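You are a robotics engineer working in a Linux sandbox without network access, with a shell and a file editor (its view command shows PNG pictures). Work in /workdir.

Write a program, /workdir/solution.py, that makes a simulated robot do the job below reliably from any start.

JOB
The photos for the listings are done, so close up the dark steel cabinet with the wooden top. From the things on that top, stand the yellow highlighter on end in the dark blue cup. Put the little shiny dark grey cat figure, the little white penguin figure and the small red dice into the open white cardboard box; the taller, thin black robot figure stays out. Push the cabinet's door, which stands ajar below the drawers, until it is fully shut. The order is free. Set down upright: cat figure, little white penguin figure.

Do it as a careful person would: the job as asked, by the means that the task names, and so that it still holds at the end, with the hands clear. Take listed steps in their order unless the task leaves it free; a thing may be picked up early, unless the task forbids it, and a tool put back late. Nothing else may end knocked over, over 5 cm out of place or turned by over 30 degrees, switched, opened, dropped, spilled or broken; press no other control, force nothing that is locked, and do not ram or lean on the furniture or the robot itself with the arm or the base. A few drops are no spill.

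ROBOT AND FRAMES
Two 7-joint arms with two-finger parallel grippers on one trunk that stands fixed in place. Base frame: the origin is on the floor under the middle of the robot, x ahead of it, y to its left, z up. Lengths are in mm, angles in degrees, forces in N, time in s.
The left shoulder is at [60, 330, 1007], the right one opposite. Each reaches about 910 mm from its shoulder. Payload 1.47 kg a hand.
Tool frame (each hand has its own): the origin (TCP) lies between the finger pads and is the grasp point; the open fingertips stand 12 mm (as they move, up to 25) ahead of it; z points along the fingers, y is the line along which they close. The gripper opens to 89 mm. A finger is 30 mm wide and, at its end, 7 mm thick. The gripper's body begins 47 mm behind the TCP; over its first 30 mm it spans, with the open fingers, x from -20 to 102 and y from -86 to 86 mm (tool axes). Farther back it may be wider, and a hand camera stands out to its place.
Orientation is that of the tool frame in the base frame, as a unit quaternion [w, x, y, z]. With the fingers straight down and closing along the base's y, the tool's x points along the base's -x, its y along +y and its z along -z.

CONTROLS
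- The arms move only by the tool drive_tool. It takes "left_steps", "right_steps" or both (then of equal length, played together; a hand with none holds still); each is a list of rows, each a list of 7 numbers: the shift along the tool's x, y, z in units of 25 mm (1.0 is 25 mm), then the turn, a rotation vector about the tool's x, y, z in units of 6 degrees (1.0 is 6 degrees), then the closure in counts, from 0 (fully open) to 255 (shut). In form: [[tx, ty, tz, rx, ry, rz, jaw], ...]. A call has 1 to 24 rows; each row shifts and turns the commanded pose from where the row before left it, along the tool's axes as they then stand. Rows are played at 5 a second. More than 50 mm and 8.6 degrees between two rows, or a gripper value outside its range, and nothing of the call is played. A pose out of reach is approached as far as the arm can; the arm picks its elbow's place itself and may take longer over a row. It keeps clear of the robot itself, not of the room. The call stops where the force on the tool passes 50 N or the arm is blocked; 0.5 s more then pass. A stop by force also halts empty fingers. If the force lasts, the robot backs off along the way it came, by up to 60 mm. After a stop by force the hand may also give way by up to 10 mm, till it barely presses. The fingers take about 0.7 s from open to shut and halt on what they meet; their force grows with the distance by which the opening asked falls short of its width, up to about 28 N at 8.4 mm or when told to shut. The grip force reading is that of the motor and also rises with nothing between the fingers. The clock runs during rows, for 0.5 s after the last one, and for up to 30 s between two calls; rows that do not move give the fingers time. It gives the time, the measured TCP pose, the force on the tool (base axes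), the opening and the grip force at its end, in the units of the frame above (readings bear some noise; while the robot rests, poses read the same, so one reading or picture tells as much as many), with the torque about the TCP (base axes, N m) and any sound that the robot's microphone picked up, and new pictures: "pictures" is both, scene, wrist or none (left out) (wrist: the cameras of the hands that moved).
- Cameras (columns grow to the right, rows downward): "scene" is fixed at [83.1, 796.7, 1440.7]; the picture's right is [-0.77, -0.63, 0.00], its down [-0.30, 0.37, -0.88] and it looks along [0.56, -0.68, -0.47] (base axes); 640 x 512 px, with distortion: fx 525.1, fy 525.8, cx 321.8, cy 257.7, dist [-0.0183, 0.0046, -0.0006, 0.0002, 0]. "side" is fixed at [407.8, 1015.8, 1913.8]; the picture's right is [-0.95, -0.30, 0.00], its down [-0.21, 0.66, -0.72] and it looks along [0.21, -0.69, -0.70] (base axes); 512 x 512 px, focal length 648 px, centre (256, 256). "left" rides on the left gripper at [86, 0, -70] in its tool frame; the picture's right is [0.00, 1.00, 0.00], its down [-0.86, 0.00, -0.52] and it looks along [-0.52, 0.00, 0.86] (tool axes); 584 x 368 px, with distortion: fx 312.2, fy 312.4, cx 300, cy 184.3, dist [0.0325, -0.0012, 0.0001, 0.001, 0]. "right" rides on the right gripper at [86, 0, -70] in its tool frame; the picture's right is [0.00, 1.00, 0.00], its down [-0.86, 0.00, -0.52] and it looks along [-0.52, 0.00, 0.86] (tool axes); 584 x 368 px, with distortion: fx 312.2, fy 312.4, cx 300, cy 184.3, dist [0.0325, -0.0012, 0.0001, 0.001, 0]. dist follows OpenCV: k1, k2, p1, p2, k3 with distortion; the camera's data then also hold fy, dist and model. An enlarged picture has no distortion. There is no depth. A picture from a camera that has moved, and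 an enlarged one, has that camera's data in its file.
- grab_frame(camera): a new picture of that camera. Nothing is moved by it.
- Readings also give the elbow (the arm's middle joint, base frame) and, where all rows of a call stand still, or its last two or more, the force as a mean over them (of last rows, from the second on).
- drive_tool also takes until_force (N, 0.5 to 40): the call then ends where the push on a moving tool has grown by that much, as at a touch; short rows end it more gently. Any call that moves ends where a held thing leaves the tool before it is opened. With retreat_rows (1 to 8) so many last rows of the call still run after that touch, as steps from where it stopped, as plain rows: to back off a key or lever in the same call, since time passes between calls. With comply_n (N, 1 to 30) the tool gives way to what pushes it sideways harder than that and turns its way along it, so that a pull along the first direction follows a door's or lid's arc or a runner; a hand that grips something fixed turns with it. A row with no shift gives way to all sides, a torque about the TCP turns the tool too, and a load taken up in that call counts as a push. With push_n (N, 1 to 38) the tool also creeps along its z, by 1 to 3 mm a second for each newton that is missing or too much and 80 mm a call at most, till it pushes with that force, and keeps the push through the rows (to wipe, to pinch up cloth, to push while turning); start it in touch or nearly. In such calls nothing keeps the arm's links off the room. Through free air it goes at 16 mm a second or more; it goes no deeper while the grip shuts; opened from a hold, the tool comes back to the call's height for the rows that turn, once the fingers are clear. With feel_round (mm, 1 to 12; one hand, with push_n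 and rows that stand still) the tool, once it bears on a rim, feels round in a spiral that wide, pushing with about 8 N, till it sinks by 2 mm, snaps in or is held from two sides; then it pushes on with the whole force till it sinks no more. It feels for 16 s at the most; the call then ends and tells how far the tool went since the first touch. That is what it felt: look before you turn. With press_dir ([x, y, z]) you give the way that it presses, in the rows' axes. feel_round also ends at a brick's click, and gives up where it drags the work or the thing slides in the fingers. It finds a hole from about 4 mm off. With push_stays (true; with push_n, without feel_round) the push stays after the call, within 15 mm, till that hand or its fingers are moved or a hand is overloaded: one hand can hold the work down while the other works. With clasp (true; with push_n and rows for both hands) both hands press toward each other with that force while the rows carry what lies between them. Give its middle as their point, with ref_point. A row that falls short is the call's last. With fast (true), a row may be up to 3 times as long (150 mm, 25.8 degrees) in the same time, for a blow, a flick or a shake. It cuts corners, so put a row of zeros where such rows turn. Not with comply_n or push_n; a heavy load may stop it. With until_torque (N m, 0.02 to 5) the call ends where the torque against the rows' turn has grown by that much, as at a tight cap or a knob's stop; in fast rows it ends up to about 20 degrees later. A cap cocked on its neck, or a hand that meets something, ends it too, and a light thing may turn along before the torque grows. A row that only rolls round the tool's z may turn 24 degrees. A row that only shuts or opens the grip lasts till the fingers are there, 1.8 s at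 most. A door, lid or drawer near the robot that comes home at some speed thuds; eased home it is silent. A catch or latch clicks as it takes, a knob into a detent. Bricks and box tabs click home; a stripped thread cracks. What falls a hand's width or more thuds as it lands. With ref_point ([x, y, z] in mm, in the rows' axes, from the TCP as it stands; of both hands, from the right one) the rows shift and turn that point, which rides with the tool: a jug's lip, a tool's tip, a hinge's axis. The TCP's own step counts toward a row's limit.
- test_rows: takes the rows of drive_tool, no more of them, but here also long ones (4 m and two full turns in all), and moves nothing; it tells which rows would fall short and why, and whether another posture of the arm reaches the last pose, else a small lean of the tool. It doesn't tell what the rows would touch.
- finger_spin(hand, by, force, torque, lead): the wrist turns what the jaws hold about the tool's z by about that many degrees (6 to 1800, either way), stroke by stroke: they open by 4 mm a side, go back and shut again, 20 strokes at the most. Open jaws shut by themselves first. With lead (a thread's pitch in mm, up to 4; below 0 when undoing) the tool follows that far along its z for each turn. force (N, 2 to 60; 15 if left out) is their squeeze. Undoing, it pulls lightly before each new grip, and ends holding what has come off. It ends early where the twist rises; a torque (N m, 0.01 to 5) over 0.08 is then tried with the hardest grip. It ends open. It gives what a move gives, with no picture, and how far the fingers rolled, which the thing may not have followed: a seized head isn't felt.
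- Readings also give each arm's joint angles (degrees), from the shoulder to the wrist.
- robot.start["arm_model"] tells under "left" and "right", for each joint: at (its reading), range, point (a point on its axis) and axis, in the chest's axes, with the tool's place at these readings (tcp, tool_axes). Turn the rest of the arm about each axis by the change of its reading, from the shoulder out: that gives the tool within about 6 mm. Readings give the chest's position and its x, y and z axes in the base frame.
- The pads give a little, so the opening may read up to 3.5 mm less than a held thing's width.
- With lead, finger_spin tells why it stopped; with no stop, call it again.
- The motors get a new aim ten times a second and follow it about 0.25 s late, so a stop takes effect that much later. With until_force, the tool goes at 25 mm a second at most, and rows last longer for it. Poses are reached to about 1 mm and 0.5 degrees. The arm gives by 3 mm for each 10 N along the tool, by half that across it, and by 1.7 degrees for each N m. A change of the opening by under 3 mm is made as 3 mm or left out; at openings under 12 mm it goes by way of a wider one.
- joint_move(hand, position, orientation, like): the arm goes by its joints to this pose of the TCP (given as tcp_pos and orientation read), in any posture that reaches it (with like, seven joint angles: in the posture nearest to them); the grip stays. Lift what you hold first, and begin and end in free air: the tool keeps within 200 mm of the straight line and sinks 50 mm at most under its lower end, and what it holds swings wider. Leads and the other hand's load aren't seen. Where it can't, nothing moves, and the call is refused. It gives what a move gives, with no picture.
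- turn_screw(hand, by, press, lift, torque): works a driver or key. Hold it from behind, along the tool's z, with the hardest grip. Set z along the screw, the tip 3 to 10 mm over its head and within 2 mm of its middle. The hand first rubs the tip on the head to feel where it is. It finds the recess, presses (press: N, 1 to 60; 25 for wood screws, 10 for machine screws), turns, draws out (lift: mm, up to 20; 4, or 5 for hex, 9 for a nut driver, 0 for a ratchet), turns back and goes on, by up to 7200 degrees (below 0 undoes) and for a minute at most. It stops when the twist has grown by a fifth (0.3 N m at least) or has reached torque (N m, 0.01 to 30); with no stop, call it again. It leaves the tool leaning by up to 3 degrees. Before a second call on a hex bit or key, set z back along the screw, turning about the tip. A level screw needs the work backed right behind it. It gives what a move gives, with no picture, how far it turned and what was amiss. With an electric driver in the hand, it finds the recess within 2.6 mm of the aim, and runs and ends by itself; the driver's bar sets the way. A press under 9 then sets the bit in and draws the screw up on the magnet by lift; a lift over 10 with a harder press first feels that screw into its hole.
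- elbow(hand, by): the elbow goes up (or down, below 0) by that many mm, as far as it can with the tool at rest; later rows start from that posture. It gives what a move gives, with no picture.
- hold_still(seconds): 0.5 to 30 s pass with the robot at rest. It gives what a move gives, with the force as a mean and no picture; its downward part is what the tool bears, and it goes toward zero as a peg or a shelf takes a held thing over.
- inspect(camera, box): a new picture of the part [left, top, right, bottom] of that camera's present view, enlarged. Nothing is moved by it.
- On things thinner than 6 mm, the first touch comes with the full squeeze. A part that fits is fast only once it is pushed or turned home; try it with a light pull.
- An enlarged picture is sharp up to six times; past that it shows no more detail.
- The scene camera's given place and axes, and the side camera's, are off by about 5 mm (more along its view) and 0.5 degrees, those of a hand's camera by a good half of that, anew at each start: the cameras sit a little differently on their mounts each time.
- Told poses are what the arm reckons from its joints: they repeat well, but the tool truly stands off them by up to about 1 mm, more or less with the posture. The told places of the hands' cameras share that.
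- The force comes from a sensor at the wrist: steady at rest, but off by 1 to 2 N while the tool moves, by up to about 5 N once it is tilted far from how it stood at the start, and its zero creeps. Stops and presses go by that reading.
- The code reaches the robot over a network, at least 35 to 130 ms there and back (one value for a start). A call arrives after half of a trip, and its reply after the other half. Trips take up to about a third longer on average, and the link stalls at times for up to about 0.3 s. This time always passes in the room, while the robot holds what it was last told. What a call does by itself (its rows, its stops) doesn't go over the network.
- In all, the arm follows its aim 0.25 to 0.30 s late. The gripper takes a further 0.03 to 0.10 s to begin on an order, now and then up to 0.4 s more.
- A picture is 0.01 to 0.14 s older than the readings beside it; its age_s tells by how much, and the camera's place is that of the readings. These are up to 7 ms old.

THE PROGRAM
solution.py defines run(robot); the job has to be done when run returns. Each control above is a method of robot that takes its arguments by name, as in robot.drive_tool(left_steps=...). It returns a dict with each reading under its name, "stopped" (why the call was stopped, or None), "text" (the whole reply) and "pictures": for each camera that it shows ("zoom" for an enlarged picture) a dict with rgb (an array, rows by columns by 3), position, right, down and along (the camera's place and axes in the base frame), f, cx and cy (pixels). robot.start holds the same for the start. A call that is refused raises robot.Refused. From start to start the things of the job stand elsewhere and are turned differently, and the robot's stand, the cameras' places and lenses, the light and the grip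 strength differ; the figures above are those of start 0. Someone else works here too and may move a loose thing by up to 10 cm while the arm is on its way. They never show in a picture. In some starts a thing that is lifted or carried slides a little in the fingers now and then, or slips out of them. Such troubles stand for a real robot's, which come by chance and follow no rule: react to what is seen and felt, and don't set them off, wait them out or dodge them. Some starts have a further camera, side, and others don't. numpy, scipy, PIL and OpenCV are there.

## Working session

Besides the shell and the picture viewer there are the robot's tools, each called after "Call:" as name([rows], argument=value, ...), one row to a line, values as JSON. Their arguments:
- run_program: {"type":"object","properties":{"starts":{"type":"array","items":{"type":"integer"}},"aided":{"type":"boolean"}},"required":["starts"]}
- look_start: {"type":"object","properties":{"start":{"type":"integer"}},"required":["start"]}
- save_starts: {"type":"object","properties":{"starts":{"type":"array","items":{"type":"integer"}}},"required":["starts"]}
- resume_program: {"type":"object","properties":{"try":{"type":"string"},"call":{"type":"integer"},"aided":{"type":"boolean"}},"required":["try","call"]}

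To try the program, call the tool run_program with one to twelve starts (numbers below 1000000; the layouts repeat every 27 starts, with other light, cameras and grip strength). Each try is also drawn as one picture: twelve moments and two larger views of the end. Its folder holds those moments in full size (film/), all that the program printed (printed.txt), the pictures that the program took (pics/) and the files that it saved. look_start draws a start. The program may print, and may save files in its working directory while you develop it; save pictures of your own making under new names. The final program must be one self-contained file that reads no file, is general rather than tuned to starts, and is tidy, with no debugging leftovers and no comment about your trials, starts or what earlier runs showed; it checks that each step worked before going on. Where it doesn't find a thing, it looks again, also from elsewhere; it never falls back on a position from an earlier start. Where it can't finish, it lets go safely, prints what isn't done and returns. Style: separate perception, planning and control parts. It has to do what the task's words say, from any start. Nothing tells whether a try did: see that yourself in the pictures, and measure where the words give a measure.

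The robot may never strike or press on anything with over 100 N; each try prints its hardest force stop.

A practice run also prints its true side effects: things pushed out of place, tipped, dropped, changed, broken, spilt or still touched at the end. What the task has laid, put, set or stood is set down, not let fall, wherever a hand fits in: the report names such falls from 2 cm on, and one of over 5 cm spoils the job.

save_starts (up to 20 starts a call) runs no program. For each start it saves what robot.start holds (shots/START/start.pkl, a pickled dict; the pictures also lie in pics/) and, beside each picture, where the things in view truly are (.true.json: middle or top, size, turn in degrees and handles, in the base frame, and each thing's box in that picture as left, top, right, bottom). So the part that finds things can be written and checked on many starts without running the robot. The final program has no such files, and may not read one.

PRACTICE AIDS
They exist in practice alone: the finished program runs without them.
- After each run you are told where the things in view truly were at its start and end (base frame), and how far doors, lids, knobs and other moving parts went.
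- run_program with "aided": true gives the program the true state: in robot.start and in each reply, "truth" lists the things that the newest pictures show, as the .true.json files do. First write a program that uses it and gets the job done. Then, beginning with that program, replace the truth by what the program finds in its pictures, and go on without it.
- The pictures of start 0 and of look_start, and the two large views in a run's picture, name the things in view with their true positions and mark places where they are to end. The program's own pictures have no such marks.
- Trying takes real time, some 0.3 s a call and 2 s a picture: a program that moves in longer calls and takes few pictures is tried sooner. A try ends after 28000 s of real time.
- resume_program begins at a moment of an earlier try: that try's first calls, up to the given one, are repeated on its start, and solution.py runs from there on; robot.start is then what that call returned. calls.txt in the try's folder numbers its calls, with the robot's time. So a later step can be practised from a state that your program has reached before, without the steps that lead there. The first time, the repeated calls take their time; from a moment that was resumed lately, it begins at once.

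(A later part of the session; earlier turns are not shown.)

```bash
cd /workdir && cat src/34_grasps.py src/36_door.py
```

```text
# ---- Grips and set-downs.

# Ways to hold a thing: the tool's pose in its frame, the height of the pinched point on its axis and a cost;
# with the opening that lets it go.
Grips = namedtuple("Grips", "tool height cost release")
# Ways to stand at a thing: its pose, the tool's poses from there up into free air, the index of the grip,
# the jaws' opening, a cost, and the arm's postures below and above.
Stances = namedtuple("Stances", "thing way grip opening cost low high")
Move = namedtuple("Move", "name hand grip takes rest cost")
WAY_STEPS = np.array([0, 0.12, 0.3, 0.6, 1])
RELAY_COST = 3.0


def select(rows, index):
    return type(rows)(*(field[index] for field in rows))


def ranked(*parts):
    """The feasible stances of all parts, the cheapest first."""
    every = Stances(*map(np.concatenate, zip(*parts)))
    return select(every, np.argsort(every.cost)[:np.isfinite(every.cost).sum()])


def lone_spaces(world, name):
    """The room for each arm as it goes for the named thing, with the other arm parked."""
    return [Space(world.with_idle_arm_parked(hand), hand, without=(name,)) for hand in HANDS]


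def low_grip(tilt, height):
    """Leaning tool poses that have the origin in the middle of the pads, `height` above their lowest corner."""
    c, s = np.cos(np.radians(tilt)), np.abs(np.sin(np.radians(tilt)))
    ahead = (np.minimum(height * c / np.maximum(s, 1e-6), (2 * PAD_HALF_WIDTH - height * s) / c) - height * s / c) / 2
    x = (PAD_HALF_WIDTH - height * s - ahead * c) * np.where(tilt < 0, -1, 1)
    return leaning(tilt) @ shift(x, 0, height * c - ahead * s - fingertip(16))


def grips_for(name):
    shape, grips, tilts = SHAPES[name], [], (0, 15, 25, 34, 41, 48, 55)
    for tilt, rise in product(tilts, (0, 4.5) if name == DICE else ()):
        grips.append((shift(z=9.5 + rise) @ low_grip(tilt, 8.0), 9.5, rise / 5 + 0.4 * (tilt / 45) ** 2))
    for tilt, (rank, height) in product(tilts, enumerate(shape.standing_holds)):
        tool = shift(z=height) @ leaning(tilt) @ shift(8 * min(1, tilt / 25), 0, 8 - fingertip(16))
        grips.append((tool, height, 0.33 * rank + 0.4 * (tilt / 45) ** 2))
    for height, tilt, side in product(shape.lying_holds, (-38, -20, 0, 20, 35, 48, 60), (-90, 90)):
        tool = shift(z=height) @ turn("y", -side) @ low_grip(tilt, shape.lying_height - 1.0)
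        cost = 2.0 * (height < PEN_CAP) if name == PEN else 1.0 + 1.5 * (tilt < -30) + 4.0 * (height > shape.length / 2)
        grips.append((tool, height, cost))
    return Grips(*map(np.array, zip(*grips)), shape.release_opening)


def single_grip(tool, release):
    return Grips(tool[None], None, np.zeros(1), release)


def look_alikes(name, pose):
    """Poses of a resting thing that are all the same to the jaws."""
    if name in FIGURES and is_upright(pose):
        return pose @ turn("z", np.arange(0, 360, 10))
    return pose @ turn("z", np.arange(0, 360, 90 if name == DICE else 180))


def ways_up(hand, name, things, tools, lift):
    """Tool poses that rise by `lift`; near the end of the arm's reach they swing back about the thing's foot."""
    ends = np.einsum("nij,ej->nei", things[:, :3], [(0, 0, 0, 1), (0, 0, SHAPES[name].length, 1)])
    foot = np.where(np.abs(things[:, 2:3, 2]) > 0.5, ends[np.arange(len(ends)), ends[..., 2].argmin(1)], ends.mean(1))
    outward = heading(foot - SHOULDER[hand])
    frame = shift(*foot.T) @ turn("z", outward)
    local = turn("z", -outward) @ moved(tools, -foot)
    swing = np.clip(0.25 * (wrist_distance(hand, moved(tools, lift)) - 600), 0, 25)
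    return np.stack([moved(frame @ turn("y", -swing * f ** 2) @ local, f * lift) for f in WAY_STEPS], 1)


def stances(space, name, things, grip, cost, grips, opening, floor, lift, group=0, tries=24):
    """The best few stances for each grip and group, out of the thing's candidate poses with the given grips."""
    tools, cost = things @ grips.tool[grip], cost.astype(float)
    reach, group = wrist_distance(space.hand, tools), grip + len(grips.cost) * np.broadcast_to(group, grip.shape)
    cost += 1.5 * shortfall(-reach, -590, -MOST_WRIST_DISTANCE) + shortfall(reach, 280, 170)
    keep = np.flatnonzero(np.isfinite(cost) & (tools[:, 2, 2] < -0.2))

    def narrowed(extra):
        cost[keep] += extra
        return keep[np.isfinite(cost[keep])]

    for spheres, wanted, least in ((pad_spheres(16)[::7], 0.1, 0.0), (housing_spheres(opening), 10, 4)):
        heights = tools[keep, 2, :3] @ spheres[:, :3].T + tools[keep, 2, 3:] - spheres[:, 3]
        keep = narrowed(shortfall(heights.min(1) - floor, wanted, least))
    keep = narrowed(2.5 * shortfall(gripper_gap(tools[keep], opening, space.obstacles), 12, 3))
    swept = closing_spheres(opening)
    keep = keep[least_gap(space.obstacles, carried(tools[keep], swept), swept[:, 3]) > 2]
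    keep = best_of_groups(keep, cost, group, 3 * tries)
    way = ways_up(space.hand, name, things[keep], tools[keep], lift(things[keep], tools[keep]))
    gaps = gripper_gap(way.reshape(-1, 4, 4), opening, space.obstacles).reshape(-1, len(WAY_STEPS))
    total = cost[keep] - 2.5 * shortfall(gaps[:, 0], 12, 3) + 2.5 * shortfall(gaps.min(1), 12, 3)
    spheres, held = SHAPES[name].spheres, way @ np.linalg.inv(grips.tool[grip[keep]])[:, None]
    room = least_gap(space.obstacles, carried(held.reshape(-1, 4, 4), spheres), spheres[:, 3]).reshape(gaps.shape)
    total += shortfall(room.min(1) - np.minimum(room[:, 0], 8), 0, -4)
    best = best_of_groups(np.flatnonzero(np.isfinite(total)), total, group[keep], tries)
    extra, low, high = space.postures(way[best, 0], way[best, -2], way[best, -1])
    chosen = keep[best]
    return ranked(Stances(things[chosen], way[best], grip[chosen], np.full(len(best), opening), total[best] + extra, low, high))


def best_of_groups(index, cost, group, count):
    index = index[np.lexsort((cost[index], group[index]))]
    rank = np.arange(len(index)) - np.searchsorted(group[index], group[index])
    return index[rank < count]


def straight_up(_, tools):
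    """Offsets that lift the tools, drawing leaning ones back a little."""
    return 74 * (UP - 0.3 * tools[:, :3, 2] * (1, 1, 0))


def out_of_cup(things, _):
    """Offsets that draw the highlighter out with its lower end well inside the rim."""
    axis = things[:, :3, 2] * np.sign(things[:, 2:3, 2])
    return 124 * (UP + 0.4 * axis * (1, 1, 0))


def takes(world, space, name, grips):
    """Stances that pick the thing up.

    Jaws that close askew on the dice or the highlighter turn it about the pinched point. On a thing that
    lies, they may also close a little rolled about its axis.
    """
    pose, alike = world.things[name], look_alikes(name, world.things[name])
    boxed, spheres, found = name in world.contents(BOX), SHAPES[name].spheres, []
    opening, floor = SHAPES[name].take_opening - 6 * boxed, world.floor_under(name)
    choices = [((0,), opening)] if name in FIGURES else [((-24, -12, 0, 12, 24), opening), ((-56, -45, -34, 34, 45, 56), opening + 20)]
    for angles, width in choices:
        rolls = (0, -11, 11) if width == opening and not is_upright(pose) else (0,)
        which, grip, askew, roll = grid(np.arange(len(alike)), np.arange(len(grips.cost)), angles, rolls)
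        pinched = pose[:3, 3] + grips.height[grip, None] * pose[:3, 2]
        things = shift(*pinched.T) @ shift(z=np.abs(roll) / 5) @ turn("z", askew) @ moved(alike[which] @ turn("z", roll), -pinched)
        room = least_gap(space.obstacles, carried(things, spheres), spheres[:, 3])
        cost = np.abs(roll) / 5 + np.where(askew == 0, 0, (np.abs(askew) / 22) ** 1.5 + shortfall(room, 10, 2))
        found.append(stances(space, name, things, grip, cost, grips, width, floor, straight_up))
    return ranked(*found)


def fall_cost(height):
    """Cost of letting a thing go above its floor, where the hand does not fit any lower."""
    return height / 7 + 4.0 * (height > 18)


def box_puts(world, space, name, grips):
    """Stances that set the thing down in the box, a few for each part of its floor. A far box is searched more finely."""
    box, spheres = world.things[BOX], SHAPES[name].spheres
    distance = norm(box[:3, 3] - SHOULDER[space.hand])
    step, yaws = (5, np.arange(-56, 57, 8)) if distance > 780 else (10, np.arange(-90, 91, 15))
    spots = np.c_[tuple(grid(np.arange(-60, 61, step), np.arange(-40, 41, step), [0]))]
    spot, yaw, drop = grid(np.arange(len(spots)), yaws, (0, 6, 12, 17, 26) if name == DICE else (0,))
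    x, y, _ = apply(box, spots[spot]).T
    things = shift(x, y, TOP + BOX_FLOOR + drop) @ turn("z", yaw + heading(box[:3, 3] - SHOULDER[space.hand]))
    cost = fall_cost(drop) + 2 * shortfall(least_gap(space.obstacles, carried(things, spheres), spheres[:, 3]), 16, 6)
    part = np.unique(np.floor(spots / (3 * step)), axis=0, return_inverse=True)[1].ravel()
    which, grip = grid(np.flatnonzero(np.isfinite(cost)), np.arange(len(grips.cost)))
    leaning_away = turn("z", np.where(grips.tool[:, 0, 2] < -0.1, 180, 0))
    return stances(space, name, things[which] @ leaning_away[grip], grip, cost[which], grips, grips.release,
                   TOP + BOX_FLOOR, straight_up, part[spot[which]], tries=1)


def cup_puts(world, space, grips):
    """Stances that stand the highlighter in the cup, on either end."""
    shape, wall = SHAPES[PEN], [cup_wall(np.eye(4))]
    flip, lean, foot, drop = grid((0, 1), np.arange(-24, 25, 4), np.arange(-20, 21, 4), (0, 4, 8, 12, 16, 24))
    ends = np.array([np.eye(4), shift(z=shape.length) @ turn("y", 180)])
    rim_of_cap = 8 * np.abs(np.sin(np.radians(lean))) * (1 - flip)
    inside = shift(foot, 0, CUP_FLOOR + drop + rim_of_cap) @ turn("y", lean) @ ends[flip]
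    cost = fall_cost(drop) + (lean / 30) ** 2 + (foot / 25) ** 2
    cost += shortfall(least_gap(wall, carried(inside, shape.spheres), shape.spheres[:, 3]), 10, 3)
    which, grip = grid(np.flatnonzero(np.isfinite(cost)), np.arange(len(grips.cost)))
    tools = inside[which] @ grips.tool[grip]
    fit = cost[which] + 2.5 * shortfall(gripper_gap(tools, grips.release, wall), 12, 3)
    best = best_of_groups(np.flatnonzero(np.isfinite(fit)), fit, 100 * grip + lean[which], 1)
    pick, yaw = grid(best, np.arange(0, 360, 12))
    things = shift(*world.things[CUP][:3, 3]) @ turn("z", yaw) @ inside[which[pick]]
    return stances(space, PEN, things, grip[pick], cost[which[pick]], grips, grips.release, TOP + CUP_FLOOR, out_of_cup)


def goal_puts(world, space, name, grips):
    return cup_puts(world, space, grips) if name == PEN else box_puts(world, space, name, grips)


def free_spots(world, name, count=7):
    """Roomy spots on the top, apart from each other, where a thing can be put down in between."""
    x, y = grid(np.arange(90, 280, 20), np.arange(-200, 320, 20))
    spots = apply(world.cabinet, np.c_[x, y, np.full(len(x), TOP + 20)])
    room = least_gap(Space(world, HANDS[0], without=(name,)).obstacles, spots.T[..., None], np.zeros(1))
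    left, right = (norm(spots - SHOULDER[hand]) for hand in HANDS)
    score = np.minimum(room, 110) - 0.15 * np.abs(left - 600) - 0.1 * np.maximum(right - 700, 0) * (right.min() < 700)
    score -= 0.8 * np.maximum(150 - x, 0)
    score[(room < SHAPES[name].length / 2 + 25) | world.is_within(BOX, spots)] = -np.inf
    chosen = []
    while len(chosen) < count and np.isfinite(score.max()):
        chosen.append(spots[score.argmax()])
        score[norm(spots - chosen[-1]) < 65] = -np.inf
    return chosen


def lying_rests(world, name):
    return [lying_pose(name, x, y, direction) for x, y, _ in free_spots(world, name) for direction in range(0, 360, 20)]


def upright_rests(world, name):
    turns = {PEN: (), DICE: (0, 30, 60)}.get(name, (0,))
    return [shift(x, y, TOP) @ turn("z", yaw) for x, y, _ in free_spots(world, name) for yaw in turns]


def top_puts(space, name, rests, grips):
    """Stances at the resting poses, and the index of each one's pose."""
    alike = [look_alikes(name, pose) for pose in rests]
    things, owner = np.concatenate(alike), np.repeat(np.arange(len(rests)), [len(poses) for poses in alike])
    which, grip = grid(np.arange(len(things)), np.arange(len(grips.cost)))
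    opening = max(SHAPES[name].take_opening, grips.release)
    found = stances(space, name, things[which], grip, np.zeros(len(grip)), grips, opening, TOP, straight_up, owner[which], tries=2)
    index = {pose.tobytes(): i for pose, i in zip(things, owner)}
    return found, np.array([index[pose.tobytes()] for pose in found.thing], int)


def cheapest(found, grips, rows=0, row_count=1):
    """Least cost of the stances for each row and grip."""
    cost = np.full((row_count, len(grips.cost)), np.inf)
    np.minimum.at(cost, (rows, found.grip), found.cost)
    return cost


def plan_move(world, name):
    """The next pick and place on the cheapest way to the thing's goal, by way of rests on the top if need be."""
    grips = grips_for(name)
    grip_costs = np.tile(grips.cost, len(HANDS))
    spaces = lone_spaces(world, name)
    take = [takes(world, space, name, grips) for space in spaces]
    first = np.concatenate([cheapest(found, grips)[0] for found in take]) + grip_costs
    direct = np.concatenate([cheapest(goal_puts(world, space, name, grips), grips)[0] for space in spaces])
    onward, relayed = direct, None
    rests = upright_rests(world, name) + ([] if is_upright(world.things[name]) else lying_rests(world, name))
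    if rests and (first + direct).min() > first.min() + RELAY_COST + direct.min():
        puts = [top_puts(space, name, rests, grips) for space in spaces]
        at_rest = np.concatenate([cheapest(found, grips, rows, len(rests)) for found, rows in puts], 1)
        for _ in range(4):
            relayed = at_rest + RELAY_COST + (at_rest + grip_costs + onward).min(1, keepdims=True)
            onward = np.minimum(direct, relayed.min(0))
    best = (first + onward).argmin()
    if not np.isfinite(first[best] + onward[best]):
        return None
    side, grip = divmod(best, len(grips.cost))
    rest = rests[relayed[:, best].argmin()] if onward[best] < direct[best] else None
    return Move(name, HANDS[side], grips.tool[grip], select(take[side], take[side].grip == grip), rest, first[best] + onward[best])


def plan_fetch(world, name):
    """A move that pinches a lying figure from whichever side has room, and lays it on a free spot.

    It turns the figure's head toward the robot as far as it can, since it is easiest to stand up that way.
    """
    pose, shape, rests, moves = world.things[name], SHAPES[name], lying_rests(world, name), []
    yaw, tilt, along = grid(np.arange(0, 360, 10), (0, 12, 24, 36, 48, 58), (-6, 0, 6))
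    tools = shift(*middle(name, pose)) @ turn("z", yaw) @ shift(along) @ low_grip(tilt, shape.lying_height - 1.5)
    grips, index = Grips(np.linalg.inv(pose) @ tools, None, np.abs(along) / 4 + tilt / 60, None), np.arange(len(tools))
    for space in lone_spaces(world, name) if rests else ():
        found = []
        for opening in range(30, 71, 8):
            cost = grips.cost + shortfall(gripper_gap(tools, opening, [balls(placed(pose, shape.spheres))]), 6, 1.5)
            found.append(stances(space, name, np.tile(pose, (len(tools), 1, 1)), index, cost, grips, opening,
                                 world.floor_under(name), straight_up))
        found = ranked(*found)
        for take in best_of_groups(np.arange(len(found.cost)), found.cost, yaw[found.grip] // 20, 1):
            grip = grips.tool[found.grip[take]]
            puts, rows = top_puts(space, name, rests, single_grip(grip, found.opening[take]))
            outward = heading(puts.thing[:, :3, 3] - SHOULDER[space.hand])
            costs = found.cost[take] + puts.cost + 5 * np.cos(np.radians(heading(puts.thing[:, :3, 2]) - outward))
            moves += [Move(name, space.hand, grip, select(found, [take]), rests[row], cost) for row, cost in zip(rows, costs)]
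    return min(moves, key=lambda move: move.cost, default=None)


def safe_lift(world, move, take, way):
    """The way up after the grip. A thing near the top's front edge is brought inward first, where there is room."""
    space, spheres = Space(world, move.hand, without=(move.name,)), SHAPES[move.name].spheres
    from_edge = apply(np.linalg.inv(world.cabinet), middle(move.name, take.thing))[0]
    for inward in np.arange(110 - from_edge, 10, -20):
        stops = np.r_[moved(way[:1], 6 * UP), moved(way[1:], inward * world.cabinet[:3, 0])]
        poses = np.concatenate([blend(a, b, np.linspace(0, 1, 8)) for a, b in zip(stops, stops[1:])])
        q, reached = solve_postures(move.hand, poses, np.tile(take.low, (len(poses), 1)))
        room = least_gap(space.obstacles, carried(poses @ np.linalg.inv(move.grip), spheres), spheres[:, 3])
        if reached.all() and min(room.min(), gripper_gap(poses, 25, space.obstacles).min(), space.arm_gap(q).min()) > 10:
            return stops
    return way


def hindrance(name, poses, later):
    """What it costs each of the later stances if the thing stands at each of the poses."""
    spheres, way = SHAPES[name].spheres, later.way.reshape(-1, 4, 4)
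    costs = []
    for pose in poses:
        gaps = gripper_gap(way, later.opening[0], [balls(placed(pose, spheres))]).reshape(len(later.cost), -1)
        apart = norm((later.thing[:, :3, 3] - pose[:3, 3])[:, :2])
        costs.append(2.5 * shortfall(gaps.min(1), 12, 3) + 2 * shortfall(apart, 42, 29))
    return np.minimum(costs, 30)


def later_puts(world, name, count=60):
    """The best stances for a thing that goes into the box later on."""
    grips, found = grips_for(name), []
    for space in lone_spaces(world, name):
        some = box_puts(world, space, name, grips)
        found.append(some._replace(cost=some.cost + grips.cost[some.grip]))
    found = ranked(*found)
    spot = np.unique(np.round(found.thing[:, :2, 3] / 15), axis=0, return_inverse=True)[1].ravel()
    return select(found, np.sort(best_of_groups(np.arange(len(spot)), found.cost, spot, 2))[:count])


def plan_puts(world, move, release, rests):
    """Stances that set the held thing down, the best first: at one of the rests, or without any at its goal.

    In the box they leave room for the things that are still to come.
    """
    space, name = Space(world, move.hand), move.name
    grips = single_grip(move.grip, release)
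    if rests:
        found, _ = top_puts(space, name, rests, grips)
        return ranked(found._replace(cost=found.cost + RELAY_COST * (found.thing[:, 2, 2] < 0.9)))
    found = goal_puts(world, space, name, grips)
    if name == PEN or not len(found.cost):
        return found
    later = [(other, later_puts(world, other)) for other in (DICE, *FIGURES) if other != name and not world.is_stowed(other)]
    later = [(other, puts) for other, puts in later if len(puts.cost)]
    future = [puts.cost + hindrance(name, found.thing, puts) for _, puts in later]
    if len(later) == 2:
        (second, second_puts), (_, third_puts) = later
        future = [future[0] + (future[1][:, None] + hindrance(second, second_puts.thing, third_puts)).min(2)]
    return ranked(found._replace(cost=found.cost + sum(cost.min(1) for cost in future)))


# ---- Pushing things and the door, and places to look from.

# A way to push a thing along its floor: the hand, its posture above the start, and the tool's poses:
# above the start, at the start, at the end and above the end.
Nudge = namedtuple("Nudge", "hand posture way")


def nudges(world, name):
    """Straight pushes with the back of a shut finger, the most promising first: cost, push and the thing's pose after it."""
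    pose, spheres = world.things[name], SHAPES[name].spheres
    centre, body = middle(name, pose), placed(pose, spheres)
    yaw, side, tilt, aside, stand_off, length = grid(heading(pose[:3, 2]) + np.arange(0, 360, 15), (-90, 90),
                                                     (-40, -20, 0, 20, 40, 55), (-9, 0, 9), (18, 28), (25, 45, 70, 100))
    frame = shift(*centre[:2], world.floor_under(name) + 8.5) @ turn("z", yaw)
    along, across, _ = carried(np.linalg.inv(frame), body)
    in_line = np.abs(across - aside[:, None]) < PAD_HALF_WIDTH + body[:, 3]
    behind = np.where(in_line, body[:, 3] - along, 0).max(1) + stand_off
    start = frame @ shift(-behind, aside) @ turn("z", side) @ low_grip(tilt, 6.0)
    ahead, rise = frame[:, :3, 0], straight_up(None, start)
    end = moved(start, (length + stand_off - 10)[:, None] * ahead)
    way = np.stack([moved(start, rise), start, end, moved(end, rise)], 1)
    slid = [moved(np.tile(pose, (len(yaw), 1, 1)), (fraction * length)[:, None] * ahead) for fraction in np.linspace(0, 1, 6)]
    from_edge = [in_frame(world.cabinet, carried(poses, spheres))[0].min(1) for poses in (slid[0], slid[-1])]
    housing = housing_spheres(0)
    cost = length / 100 + np.abs(aside) / 20 + shortfall(from_edge[1] - np.minimum(from_edge[0], 90), 0, -30)
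    cost += shortfall((carried(start, housing)[2] - housing[:, 3]).min(1) - world.floor_under(name), 8, 3)
    cost += shortfall(gripper_gap(start, 0, [balls(body)]), 4, 1)
    found = []
    for space in lone_spaces(world, name):
        room = np.array([least_gap(space.obstacles, carried(poses, spheres), spheres[:, 3]) for poses in slid])
        freest = np.min([obstacle(carried(slid[-1], spheres)) for obstacle in space.obstacles], 0).max(1)
        reach = np.max([wrist_distance(space.hand, way[:, stop]) for stop in range(4)], 0)
        total = cost + shortfall(room.min(0) - np.minimum(room[0], 5), 0, -2.5) + 4 * shortfall(freest, 80, 20)
        total += shortfall(-reach, -590, -MOST_WRIST_DISTANCE)
        keep, least = np.flatnonzero(np.isfinite(total)), np.full(len(total), 14.0)
        for stop, fraction in product(range(3), (0, 0.15, 0.3, 0.5, 0.7, 0.85)):
            poses = moved(way[keep, stop], fraction * (way[keep, stop + 1] - way[keep, stop])[:, :3, 3])
            least[keep] = np.minimum(least[keep], gripper_gap(poses, 0, space.obstacles))
            keep = keep[least[keep] > 2]
        total += 2 * shortfall(least, 10, 2)
        keep = best_of_groups(keep, total, np.round(yaw) * 1000 + length, 3)
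        extra, postures, _ = space.postures(*way[keep].transpose(1, 0, 2, 3))
        for i in best_of_groups(np.flatnonzero(np.isfinite(extra)), total[keep] + extra, np.round(yaw[keep]) * 1000 + length[keep], 1):
            found.append((total[keep[i]] + extra[i], Nudge(space.hand, postures[i], way[keep[i]]), slid[-1][keep[i]]))
    return sorted(found, key=lambda option: option[0])


def plan_nudge(world, name):
    """A push that brings a hemmed-in thing out to where it can be taken, or None."""
    for _, nudge, pose in nudges(world, name)[:6]:
        if plan_move(world.with_things({**world.things, name: pose}), name):
            return nudge
    return None


# A way to push the door: the hand, its posture high above the door, the tool's poses from there down to
# a stand-off in front of the door, and its poses with the fingertips on the door as that swings shut.
Push = namedtuple("Push", "hand posture descent swing")
DOOR_STAND_OFF = 35.0


def door_pushes(world):
    """Ways to push the door shut with the fingertips near its top edge, the best first."""
    radius, height, tilt, steeper, yaw, roll = grid(np.arange(220, 541, 40), (572, 550), (25, 35, 45, 55, 65), (0, 15, 30, 45),
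                                                    np.arange(-60, 61, 20), (0, 90, 180, 270))
    pads, housing, swing = pad_spheres(0), housing_spheres(0), []
    cost = ((500 - radius) / 300) ** 2 + (yaw / 70) ** 2 + (tilt / 60) ** 2 + steeper / 60
    cost[tilt - steeper < 10] = np.inf
    for ajar in np.linspace(1, 0, 6):
        contact = shift(0, -radius, height) @ turn("z", yaw) @ leaning(tilt - ajar * steeper) @ turn("z", roll)
        contact[:, 0, 3] -= (carried(contact, pads)[0] + pads[:, 3]).max(1)
        swing.append(world.cabinet @ turn("z", -ajar * world.door_angle) @ contact)
        if ajar in (0, 1):
            cost += shortfall(least_gap(door_blocks(np.eye(4), 0), carried(contact, housing), housing[:, 3]), 8, 3)
    outward = -DOOR_STAND_OFF * (world.cabinet @ turn("z", -world.door_angle))[:3, 0]
    descent = [moved(swing[0], outward + rise * UP) for rise in (420, 280, 180, 90, 0)]
    stages, found = descent + swing, []
    over_door = block(world.cabinet, (-5, -1300, DOOR_TOP), CARCASS[1])
    for hand in HANDS:
        space = Space(world.with_idle_arm_parked(hand), hand, door=False)
        reach = np.array([wrist_distance(hand, stage) for stage in stages])
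        total, least = cost + shortfall(-reach.max(0), -580, -635), np.full(len(cost), 35.0)
        for stage in stages[::-1]:
            keep = np.flatnonzero(np.isfinite(total) & (least > 16))
            least[keep] = np.min([least[keep], gripper_gap(stage[keep], 0, space.obstacles + space.stand, 35.0),
                                  gripper_gap(stage[keep], 0, [over_door], 35.0) + 10], 0)
        total += shortfall(least, 35, 16)
        keep = np.argsort(total)[:min(500, np.isfinite(total).sum())]
        extra, _, postures = space.postures(*(stage[keep] for stage in stages[::-1]))
        unfolding = norm((postures - PARKED[hand]) * JOINT_SWEEP) / 2500
        for i, c, q in zip(keep, total[keep] + extra + unfolding, postures):
            if np.isfinite(c):
                found.append((c, Push(hand, q, [stage[i] for stage in descent], [stage[i] for stage in swing])))
    return [push for _, push in sorted(found, key=lambda pair: pair[0])]


def viewpoints(space, target, distance, slant, aside=0.0, raised=0.0):
    """Postures in which the hand's camera looks at the target, the best first.

    The camera is to be about `distance` away, with the target `slant` degrees from straight below it and `raised`
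    degrees above the picture's middle. It faces away from the shoulder, turned by about `aside` degrees.
    """
    outward = heading(target - SHOULDER[space.hand])
    yaw, lean, scale = grid(np.arange(-100, 101, 20), np.arange(-30, 66, 10), (0.85, 1, 1.2, 1.5))
    aim = CAMERA_PLACE + distance * scale[:, None] * turn("y", raised - CAMERA_TILT)[:3, 2]
    tools = shift(*target) @ turn("z", outward + yaw) @ leaning(lean + CAMERA_TILT - raised) @ shift(*-aim.T)
    cost = ((yaw - aside) / 35) ** 2 + ((lean - slant) / 15) ** 2 + (np.log(scale) / 0.2) ** 2
    reach = wrist_distance(space.hand, tools)
    cost += shortfall(-reach, -590, -635) + shortfall(reach, 280, 190)
    keep = np.flatnonzero(np.isfinite(cost))
    cost[keep] += 2 * shortfall(gripper_gap(tools[keep], FULL_OPENING, space.obstacles + [space.carcass], 50.0), 50, 25)
    keep = np.argsort(cost)[:min(40, np.isfinite(cost).sum())]
    extra, postures, _ = space.postures(tools[keep])
    return postures[np.argsort(cost[keep] + extra)[:np.isfinite(extra).sum()]]
```

```bash
cd /workdir && cat src/24_views.py src/26_finding.py; cat x_dev.py build.py
```

```text
# ======================================================================================
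# PERCEPTION
# ======================================================================================

# ---- Pictures, and what their pixels say.

def ramp(value, against, in_favour):
    """Evidence that runs from -1 to +1."""
    return np.clip(2 * (value - against) / (in_favour - against) - 1, -1, 1).astype(np.float32)


def morph(image, operation, size):
    size = 2 * int(size / 2) + 1
    return cv2.morphologyEx(image, operation, np.ones((size, size), np.uint8))


def slopes(image):
    return cv2.Sobel(image, -1, 1, 0, scale=1 / 8), cv2.Sobel(image, -1, 0, 1, scale=1 / 8)


class View:
    """A picture freed from distortion, with its camera. Its tints are maps of evidence for kinds of surface."""

    def __init__(self, picture):
        self.position = np.array(picture["position"], float)
        self.axes = np.array([picture[key] for key in ("right", "down", "along")])
        self.focus = np.array([picture["f"], picture.get("fy", picture["f"])])
        self.centre = np.array([picture["cx"], picture["cy"]])
        self.scale = picture["f"] / max(self.position[2] - TOP, 60)  # pixels to the mm, at the most, on the top
        lens = np.eye(3)
        lens[[0, 1], [0, 1]], lens[:2, 2] = self.focus, self.centre
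        self.size = np.array(picture["rgb"].shape[1::-1])
        maps = cv2.initUndistortRectifyMap(lens, np.array(picture.get("dist", np.zeros(5))), None, lens,
                                           tuple(self.size.tolist()), cv2.CV_32FC1)
        self.rgb = cv2.remap(picture["rgb"].astype(np.float32), *maps, cv2.INTER_LINEAR, borderMode=cv2.BORDER_REPLICATE)
        self.clear = np.all([(m > 2) & (m < end - 3) for m, end in zip(maps, self.size)], 0)
        self.read_tints()

    def read_tints(self):
        """Colour ratios relative to the wood's; they hardly change with the light or in shadow."""
        logs = np.log(cv2.GaussianBlur(self.rgb, (0, 0), 0.8) + 6)
        red, green, blue = logs.transpose(2, 0, 1)
        woody = (np.abs(red - green - 0.27) < 0.15) & (np.abs(red - blue - 0.8) < 0.3) & (red > 4.3)
        wood = np.median(logs[woody], 0) if woody.mean() > 0.02 else np.log([170, 130, 76], dtype=np.float32)
        red, green, blue = (logs - wood).transpose(2, 0, 1)
        bluish, greenish = blue - red, green - red
        self.light = (red + green + blue) / 3
        ground = morph(np.maximum(cv2.GaussianBlur(bluish, (0, 0), 2), -0.05), cv2.MORPH_OPEN, 36 * self.scale)
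        black = np.minimum(ramp(morph(self.light, cv2.MORPH_BLACKHAT, 36 * self.scale), 0.7, 1.2), ramp(greenish, 0.4, 0.2))
        speck = np.maximum(ramp(bluish - ground, 0.15, 0.5), black)
        yellow = np.minimum(ramp(green - blue + 0.5 * np.minimum(green, 0), 0.2, 0.65), ramp(abs(greenish - 0.3), 0.5, 0.3))
        murk = np.minimum(ramp(self.light, -1.4, -1.9), 0)
        self.tints = {
            "wood": np.min([ramp(np.abs(bluish), 0.55, 0.35), ramp(greenish, 0.8, 0.5), ramp(self.light, -1.6, -1.2)], 0),
            "plain": np.maximum(np.minimum(ramp(bluish, 0.25, 0.55), ramp(blue - green, -0.35, -0.05)), murk),
            "speck": np.maximum(speck, np.minimum(yellow, 0)) * (1 + ramp(ground, 0.45, 0.3)) / 2,
            "yellow": np.maximum(yellow, np.minimum(speck, 0)),
            "red": np.maximum(morph(ramp(greenish, -0.12, -0.45), cv2.MORPH_CLOSE, 4 * self.scale), np.minimum(speck, 0)),
            "pink": morph(ramp(greenish, 0.15, -0.1), cv2.MORPH_CLOSE, 4 * self.scale),
            "blue": np.maximum(ramp(blue - green, 0.55, 0.85), murk),
            "green": ramp(green - blue + wood[1] - wood[2], 0.3, 0.6),
            "ridge": 2 + 2 * ramp(morph(blue, cv2.MORPH_TOPHAT, 5 * self.scale + 4), 0.04, 0.3),
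        }

    def project(self, points):
        """Pixels of those points that lie in front of the camera."""
        local = (points - self.position) @ self.axes.T
        local = local[local[:, 2] > 20]
        return local[:, :2] / local[:, 2:] * self.focus + self.centre

    def point_at(self, pixel, height):
        ray = np.append((pixel - self.centre) / self.focus, 1) @ self.axes
        return self.position + ray * (height - self.position[2]) / ray[2]

    def hide(self, spheres):
        """Disregard the pixels that the spheres cover."""
        mask = np.zeros(self.size[::-1], np.uint8)
        depth = (spheres[:, :3] - self.position) @ self.axes[2]
        spheres, depth = spheres[depth > spheres[:, 3] + 20], depth[depth > spheres[:, 3] + 20]
        radii = self.focus[0] * (spheres[:, 3] + 1) * norm(spheres[:, :3] - self.position) / depth ** 2
        for (u, v), radius in zip(self.project(spheres[:, :3]), radii):
            cv2.circle(mask, (int(u), int(v)), int(radius) + 2, 1, -1)
        self.clear &= mask == 0

    def outline(self, parts):
        """The window of the picture that convex parts lie in, and their mask in it."""
        hulls = [pixels for pixels in map(self.project, parts) if len(pixels)]
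        every = np.concatenate(hulls) if hulls else np.zeros((1, 2))
        low = np.clip(every.min(0) - 3, 0, self.size - 1).astype(int)
        high = np.clip(every.max(0) + 5, low + 1, self.size).astype(int)
        mask = np.zeros((high - low)[::-1], np.uint8)
        for pixels in hulls:
            cv2.fillConvexPoly(mask, cv2.convexHull(((pixels - low) * 16).astype(np.int32)), 1, shift=4)
        return (slice(low[1], high[1]), slice(low[0], high[0])), mask

    def cover(self, pose, parts, margin=0.0):
        """Mask of the parts in the whole picture, grown or shrunk by about `margin` mm."""
        cover = np.zeros(self.size[::-1], np.uint8)
        window, cover[window] = self.outline([apply(pose, part) for part in parts])
        scale = self.focus[0] / norm(apply(pose, parts[0].mean(0)) - self.position)
        return morph(cover, cv2.MORPH_DILATE if margin > 0 else cv2.MORPH_ERODE, 2 * abs(margin) * scale + 1) > 0

    def roughness(self, within):
        """Evidence for a body with crisp edges on the smooth floor of the box."""
        grey = cv2.GaussianBlur(np.sqrt(self.rgb.mean(2) + 4), (0, 0), 1.2)
        bends = np.sqrt(sum(cv2.Sobel(grey, -1, *order) ** 2 for order in ((2, 0), (1, 1), (1, 1), (0, 2))))
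        bends = cv2.GaussianBlur(bends, (0, 0), 1.2)
        bends = np.where(within, bends / np.median(bends), 0)
        solid = morph(morph(bends, cv2.MORPH_CLOSE, 10 * self.scale), cv2.MORPH_OPEN, 6 * self.scale + 3)
        return ramp(solid, 1.5, 3.5)

    def edges(self):
        """Evidence for a crisp edge, as a quadratic form (xx, xy, yy) in the direction across it."""
        fine = cv2.GaussianBlur(np.sqrt(self.rgb + 4), (0, 0), 1.0)
        x, y = slopes(fine - cv2.GaussianBlur(fine, (0, 0), 4))
        form = np.dstack([(x * x).mean(2), (x * y).mean(2), (y * y).mean(2)])
        strength = form[..., :1] + form[..., 2:]
        return 4 * cv2.GaussianBlur(form / (strength + 0.08 ** 2 + 3 * np.median(strength)), (0, 0), 0.8) - np.float32([1.2, 0, 1.2])


# ---- Fitting the models to the evidence.

# A pose, the evidence summed over its outlines, the mean evidence there, how light the body is beside the wood,
# and how much of its outline the best view shows, and shows filled.
Fit = namedtuple("Fit", "pose score match light shown filled")


class Search:
    """The evidence that some views hold for one body: pairs of a view and its maps for the body's tints."""

    def __init__(self, looks, witnesses):
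        self.looks, self.tint, self.witnesses = looks, next(iter(looks)), witnesses
        self.points = np.concatenate([part for parts in looks.values() for part in parts])

    def outlines(self, pose):
        for tint, parts in self.looks.items():
            parts = [apply(pose, part) for part in parts]
            for view, maps in self.witnesses:
                yield view, maps[tint], *view.outline(parts)

    def score(self, pose):
        return sum(float((evidence[window] * mask).sum()) for _, evidence, window, mask in self.outlines(pose))

    def match(self, pose):
        weight = sum(float((np.abs(evidence[window]) * mask).sum()) for _, evidence, window, mask in self.outlines(pose))
        return self.score(pose) / max(weight, 1)

    def judge(self, pose):
        shown, filled, lights = 0.0, 0.0, [[0.0]]
        for view, evidence, window, mask in islice(self.outlines(pose), len(self.witnesses)):
            pixels = view.project(apply(pose, np.concatenate(self.looks[self.tint]))).astype(np.float32)
            whole = max(mask.sum(), 1, 0.8 * cv2.contourArea(cv2.convexHull(pixels)) if len(pixels) else np.inf)
            inside = evidence[window] * mask
            shown, filled = max(shown, np.sum(np.abs(inside) > 0.3) / whole), max(filled, np.sum(inside > 0.3) / whole)
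            lights.append(view.light[window][inside > 0.3])
        return Fit(pose, self.score(pose), self.match(pose), np.percentile(np.concatenate(lights), 70), shown, filled)

    def refine(self, pose, step, trust=0.01):
        """Shift and turn the body on its floor till it fits best, trying steps of about `step` mm first.

        With more trust in the given pose, it takes clearer evidence to move it.
        """
        centre, lever = apply(pose, self.points.mean(0)), np.ptp(self.points, axis=0).max() / 2
        drag = trust * lever * sum((view.focus[0] / norm(view.position - centre)) ** 2 for view, _ in self.witnesses)

        def changed(change):
            return moved(turn("z", np.degrees(change[2] / lever)) @ moved(pose, -centre), centre + (*change[:2], 0))

        def cost(change):
            return drag * norm(change) - self.score(changed(change))

        change = np.zeros(3)
        for size in (step, -step / 3):
            simplex = change + np.r_[np.zeros((1, 3)), size * np.eye(3)]
            change = minimize(cost, change, method="Nelder-Mead",
                              options=dict(initial_simplex=simplex, xatol=0.3, fatol=np.inf)).x
        return self.judge(changed(change))

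    def seeds(self, width, height, count=3):
        """Spots at that height behind the densest patches of evidence."""
        spots = []
        for view, maps in self.witnesses:
            size = max(3, int(0.7 * width * view.scale))
            density = cv2.blur(maps[self.tint], (size, size))
            for _ in range(count):
                _, peak, _, pixel = cv2.minMaxLoc(cv2.GaussianBlur(density, (0, 0), 2))
                if peak < 0.05:
                    break
                cv2.circle(density, pixel, 2 * size + 4, -1, -1)
                spot = view.point_at(pixel, height)
                if all(norm(spot - other) > width for other in spots):
                    spots.append(spot)
        return spots

    def best_near(self, poses, step, tries=2):
        """The best fit that grows out of the most promising of the poses."""
        promising = sorted(poses, key=self.score, reverse=True)[:tries]
        return max((self.refine(pose, step) for pose in promising), key=lambda fit: fit.score)


class Tracing(Search):
    """A search that goes mostly by crisp edges along the outline, so that shadows do not mislead it. For close views."""

    def support(self, pose):
        """Summed over the views: the evidence within the outline and along it, and the outline's visible length."""
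        total = np.zeros(3)
        for (_, maps), (_, evidence, window, mask) in zip(self.witnesses, self.outlines(pose)):
            x, y = slopes(cv2.GaussianBlur(mask.astype(np.float32), (0, 0), 0.9))
            form, seen, length = maps["edges"][window], maps["ground"][window], np.hypot(x, y) + 1e-6
            along = (x * x * form[..., 0] + 2 * x * y * form[..., 1] + y * y * form[..., 2]) / length
            total += (evidence[window] * mask).sum(), along[seen].sum(), length[seen].sum()
        return total

    def score(self, pose):
        return self.support(pose) @ (0.3, 6, 0)

    def match(self, pose):
        _, along, length = self.support(pose)
        return along / max(length, 1) - 0.35


def find_cabinet(views, guess=None):
    """The cabinet's frame, from its wooden top."""
    search = Search({"wood": [np.r_[SURFACE, FRONT_EDGE]]}, [(view, {"wood": view.tints["wood"] * view.clear}) for view in views])
    if guess is not None:
        return search.refine(guess, 8)
    poses = [shift(x, y) @ turn("z", yaw) @ shift(*-SURFACE.mean(0)[:2])
             for x, y, _ in search.seeds(150, TOP, 2) for yaw in range(-60, 91, 15)]
    return search.best_near(poses, 64, 4) if poses else None


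def open_ground(view, world, name, boxed):
    """Pixels that can tell about the thing: those with a known background and nothing else in them."""
    if boxed:
        ground = view.cover(world.things[BOX], [BOX_RIM], -6) & ~view.cover(world.things[BOX], BOX_CREASES, 3)
    else:
        ground = view.cover(world.cabinet, [SURFACE], -5)
        if name in (BOX, CUP):
            ground |= view.cover(world.cabinet, [SURFACE[SURFACE[:, 0] > TOP_BACK - 60], WALL], -5)
        ground &= ~view.cover(world.cabinet, WIRING, 6)
    for other, pose in world.things.items():
        if other != name and not (boxed and other == BOX):
            ground &= ~view.cover(pose, [part for parts in LOOKS[other].values() for part in parts], 4)
    return ground & view.clear


def search_for(name, views, world, boxed=False, traced=False):
    """The search for a thing on the top or in the box. In there, figures hardly differ in tint and are always traced."""
    witnesses, traced = [], name in FIGURES and (traced or boxed)
    for view in views:
        ground = open_ground(view, world, name, boxed)
        tints = dict(view.tints)
        if boxed:
            tints.update(speck=view.roughness(ground), red=tints["pink"])
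        elif name in FIGURES:
            tints["speck"] = np.clip(tints["speck"] + 0.6 * (1 + view.roughness(ground)), -1, 1)
        maps = {tint: tints[tint] * ground for tint in LOOKS[name]}
        witnesses.append((view, {**maps, "edges": view.edges(), "ground": ground} if traced else maps))
    return (Tracing if traced else Search)(LOOKS[name], witnesses)


def resting_fit(search, name, spot, floor):
    """The best fit near the spot. A figure counts as lying only where that fits clearly better."""
    step, spread, turn_step, fits = 25 if name in (BOX, CUP) else 6, np.zeros(1), 30, []
    if isinstance(search, Tracing):
        step, spread, turn_step = 3, np.arange(-15, 16, 5), 20
    spots = list(product(spot[0] + spread, spot[1] + spread))
    if name != PEN:
        turns = {BOX: range(0, 180, 20), DICE: (0, 30, 60), ROBOT_FIGURE: (0, 60, 120)}.get(name, (0,))
        fits.append(search.best_near([shift(*xy, floor) @ turn("z", yaw) for xy in spots for yaw in turns], step))
    if name == PEN or name in FIGURES:
        slid = shift(z=-12 * (name == PEN))
        fits.append(search.best_near([lying_pose(name, *xy, yaw, floor) @ slid for xy in spots for yaw in range(0, 360, turn_step)],
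                                     step, 5))
    return max(fits, key=lambda fit: fit.score * (1.15 if is_upright(fit.pose) else 1))


def sightings(name, views, world, boxed=False):
    """Convincing fits of the thing on the top or in the box, apart from each other, the best first."""
    search, floor = search_for(name, views, world, boxed), TOP + BOX_FLOOR * boxed
    width, height = {BOX: (100, 45), CUP: (60, 105), ROBOT_FIGURE: (20, 45), PEN: (15, 8), DICE: (18, 10)}.get(name, (18, 18))
    fits = [resting_fit(search, name, spot, floor) for spot in search.seeds(width, floor + height)]
    found = []
    for fit in sorted(fits, key=lambda fit: -fit.score):
        here = middle(name, fit.pose)
        has_room = world.is_within(BOX, apply(fit.pose, search.points)).mean() > 0.95 if boxed else world.on_top(here)
        if (has_room and fit.filled > (0.25 if name == CUP else 0.45) and fit.match > 0.1 and (name != ROBOT_FIGURE or fit.light < -0.5)
                and all(norm(here - middle(name, other.pose)) > 22 for other in found)):
            found.append(fit)
    return found


def find_things(names, views, world, boxed=False):
    """Enter those of the named things in the world that the views show, the large and telling ones first."""
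    for name in (CUP, BOX, PEN, DICE, ROBOT_FIGURE):
        for fit in sightings(name, views, world, boxed)[:1] if name in names else ():
            world.things[name] = fit.pose
    figures = {name: sightings(name, views, world, boxed)[:2] for name in FIGURES if name in names}
    choices = []
    for fits in product(*([None, *found] for found in figures.values())):
        chosen = {name: fit for name, fit in zip(figures, fits) if fit}
        spots = [middle(name, fit.pose) for name, fit in chosen.items()]
        if len(spots) < 2 or norm(spots[0] - spots[1]) > 16:
            worth = sum(np.log(fit.score) - ((fit.light - FIGURE_LIGHT[name]) / 0.4) ** 2 for name, fit in chosen.items())
            choices.append((len(chosen), worth, chosen))
    world.things.update({name: fit.pose for name, fit in max(choices, key=lambda choice: choice[:2])[2].items()})


def find_door_angle(views, cabinet):
    """The angle at which the views show the lit top edge of the door standing out, or None."""
    angles = np.arange(6, 61, 0.5)
    angle, across, along = grid(angles, np.linspace(-14, DOOR_THICKNESS + 14, 13), np.linspace(200, DOOR_WIDTH - 10, 40))
    points = (cabinet @ turn("z", -angle) @ shift(across, -along, DOOR_TOP))[:, :3, 3]
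    total = np.zeros(len(angles))
    for view in views:
        if len(pixels := view.project(points)) == len(points):
            pixels = pixels.astype(np.float32).reshape(-1, 40, 2)
            light = cv2.remap(np.where(view.clear, view.light, np.nan), pixels, None, cv2.INTER_LINEAR,
                              borderValue=np.nan).reshape(len(angles), 13, 40)
            strip, sides = light[:, 5:8].mean(1), (light[:, :3].mean(1), light[:, -3:].mean(1))
            contrasts = [np.nan_to_num(np.tanh((strip - side) / 0.15)).mean(1) for side in sides]
            total += sum(contrasts)
    return angles[total.argmax()] if total.max() > 0.8 else None




# ---------------- dev logging
import pickle as _pk, time as _tm, traceback as _tb
np.set_printoptions(precision=1, suppress=True, linewidth=170)
LOG, VIEWS, TAG, JOB, TRUTH = [], [], [''], [None], {}
TN = {'little cat figure': CAT, 'little penguin figure': PENGUIN, 'dice': DICE, 'highlighter': PEN, 'pen cup': CUP, 'brush cup': CUP, 'open white box': BOX, 'open box': BOX}
def say(*a):
    with open('notes.txt', 'a') as f: print(f"{JOB[0].rig.readings['clock']:.0f}", *a, file=f)
_call = Rig.call
def _logged(self, control, **a):
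    r = _call(self, control, **a)
    for t in r.get('truth') or ():
        if t['name'] in TN: TRUTH[TN[t['name']]] = t
    LOG.append(dict(control=control, args=a, tag=TAG[-1], reply={k: v for k, v in {**self.readings, **r}.items() if k not in ('pictures', 'arm_model')}))
    if r.get('stopped') and 'as much as was asked' not in r['stopped']: say('STOP', len(LOG), r['stopped'][:70])
    if r.get('heard') and 'click' not in r['heard']: say('HEARD', r['heard'])
    return r
Rig.call = _logged
_view = Eyes.view
def _viewed(self, camera, picture=None):
    if len(VIEWS) > MOST_VIEWS: raise RuntimeError('too many pictures')
    picture = picture or self.rig.picture(camera)
    v = _view(self, camera, picture); w = JOB[0].world
    VIEWS.append(dict(camera=camera, picture=picture, position=v.position, body=self.rig.body(), tag=TAG[-1], call=len(LOG), truth=dict(TRUTH),
                      cabinet=w and w.cabinet, things=w and dict(w.things), tool=self.rig.pose(camera) if camera in HANDS else None))
    return v
Eyes.view = _viewed
def _errs(w, names):
    out = ''
    for n in names:
        if n not in w.things: out += f' {n[:3]}:MISSING'; continue
        p = w.things[n]; out += f" {n[:3]}{'' if is_upright(p) else '/L'}"
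        if n in TRUTH:
            t = TRUTH[n]; out += f"{np.round(middle(n, p) - t.get('centre', t.get('top')))[:2].astype(int).tolist()}".replace(' ', '')
            if n in FIGURES and (t.get('tilt', 0) > 30) == is_upright(p): out += f"!TILT{t['tilt']}"
        else: out += str(np.round(middle(n, p)[:2]).astype(int).tolist()).replace(' ', '')
    return out
def _wrap(method, describe):
    inner = getattr(Job, method)
    def outer(self, *a, **k):
        JOB[0] = self; TAG.append(method); n0 = len(LOG)
        try: r = inner(self, *a, **k)
        except Setback as e:
            say(f'#{n0}', method, 'X', str(e)[:110]); raise
        finally: TAG.pop()
        say(f'#{n0}', method, describe(self, r, *a)); return r
    setattr(Job, method, outer)
_wrap('find_furniture', lambda j, r: f"{j.world.cabinet[:2, 3]} {heading(j.world.cabinet[:3, 0]):.1f} door {j.world.door_angle}")
_wrap('survey', lambda j, r: _errs(j.world, LOOKS))
_wrap('examine', lambda j, r, n: _errs(j.world, [n]))
_wrap('look_into_box', lambda j, r, h: _errs(j.world, [BOX] + j.world.contents(BOX)) + f" missing {j.world.missing()}")
_wrap('look_into_cup', lambda j, r, h: _errs(j.world, [CUP, PEN]))
_wrap('find_container', lambda j, r, h, c: _errs(j.world, [c]))
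_wrap('pick', lambda j, r, m: f"{m.name[:4]} {m.hand[0]} cost {m.cost:.1f} w{j.rig.opening(m.hand)} h{np.linalg.norm(m.grip[:3,3]):.0f} rest {m.rest is not None}")
_wrap('set_down', lambda j, r, m, rests: _errs(j.world, [m.name]) + f" tilt {TRUTH.get(m.name, {}).get('tilt')}")
_wrap('look_at_door', lambda j, r, l: r)
_wrap('push_door', lambda j, r: r)
_touch = Rig.touch
def _touched(self, hand, pose, **k):
    r = _touch(self, hand, pose, **k); say(f"   touch {r} dz{(self.pose(hand) - pose)[2, 3]:.1f} w{self.opening(hand)}"); return r
Rig.touch = _touched
STATE, MOST_VIEWS = {}, 125
def _restore(self):
    JOB[0] = self
    self.world = World(np.array(STATE['cabinet']), self.rig.postures); self.world.door_angle = 25.0
    self.world.things = {k: np.array(v) for k, v in STATE['things'].items()}
    for h in HANDS: self.rig.closure[h] = int(np.interp(self.rig.opening(h), (0, 18.7, 54.1, 88.9), (255, 200, 100, 0)))
_run = run
def run(robot):
    if STATE:
        real = robot
        class R:
            Refused = real.Refused
            start = {**real.start, 'pictures': {'scene': None, 'left': None, 'right': None}}
            def __getattr__(self, k): return getattr(real, k)
        robot = R(); Job.find_furniture = _restore
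    try:
        _run(robot)
    except Exception:
        print(_tb.format_exc()[-900:])
    _pk.dump(dict(start={k: v for k, v in robot.start.items() if k != 'pictures'}, log=LOG, views=VIEWS), open('log.pkl', 'wb'))
import sys,glob
mode=sys.argv[1] if len(sys.argv)>1 else ''
s=''.join(open(f).read() for f in sorted(glob.glob('/workdir/src/*.py')))
open('/workdir/sol.py','w').write(s)
if mode=='lib': sys.exit()
for m in sys.argv[1:]:
    if m.startswith('res:'):   # res:run:start:call  -> belief of the first view after that call (or the last before)
        import lg
        _,n,st,c=m.split(':');L=lg.log(n,st);e=([e for e in L['views'] if e['call']>int(c)] or L['views'][-1:])[0]
        s+=f"\nSTATE.update(cabinet={e['cabinet'].tolist()}, things={ {k:v.tolist() for k,v in e['things'].items()} })\n"
    elif '=' in m: s+='\n'+m+'\n'
    else: s+=open(f'/workdir/x_{m}.py').read()
open('/workdir/solution.py','w').write(s)
```

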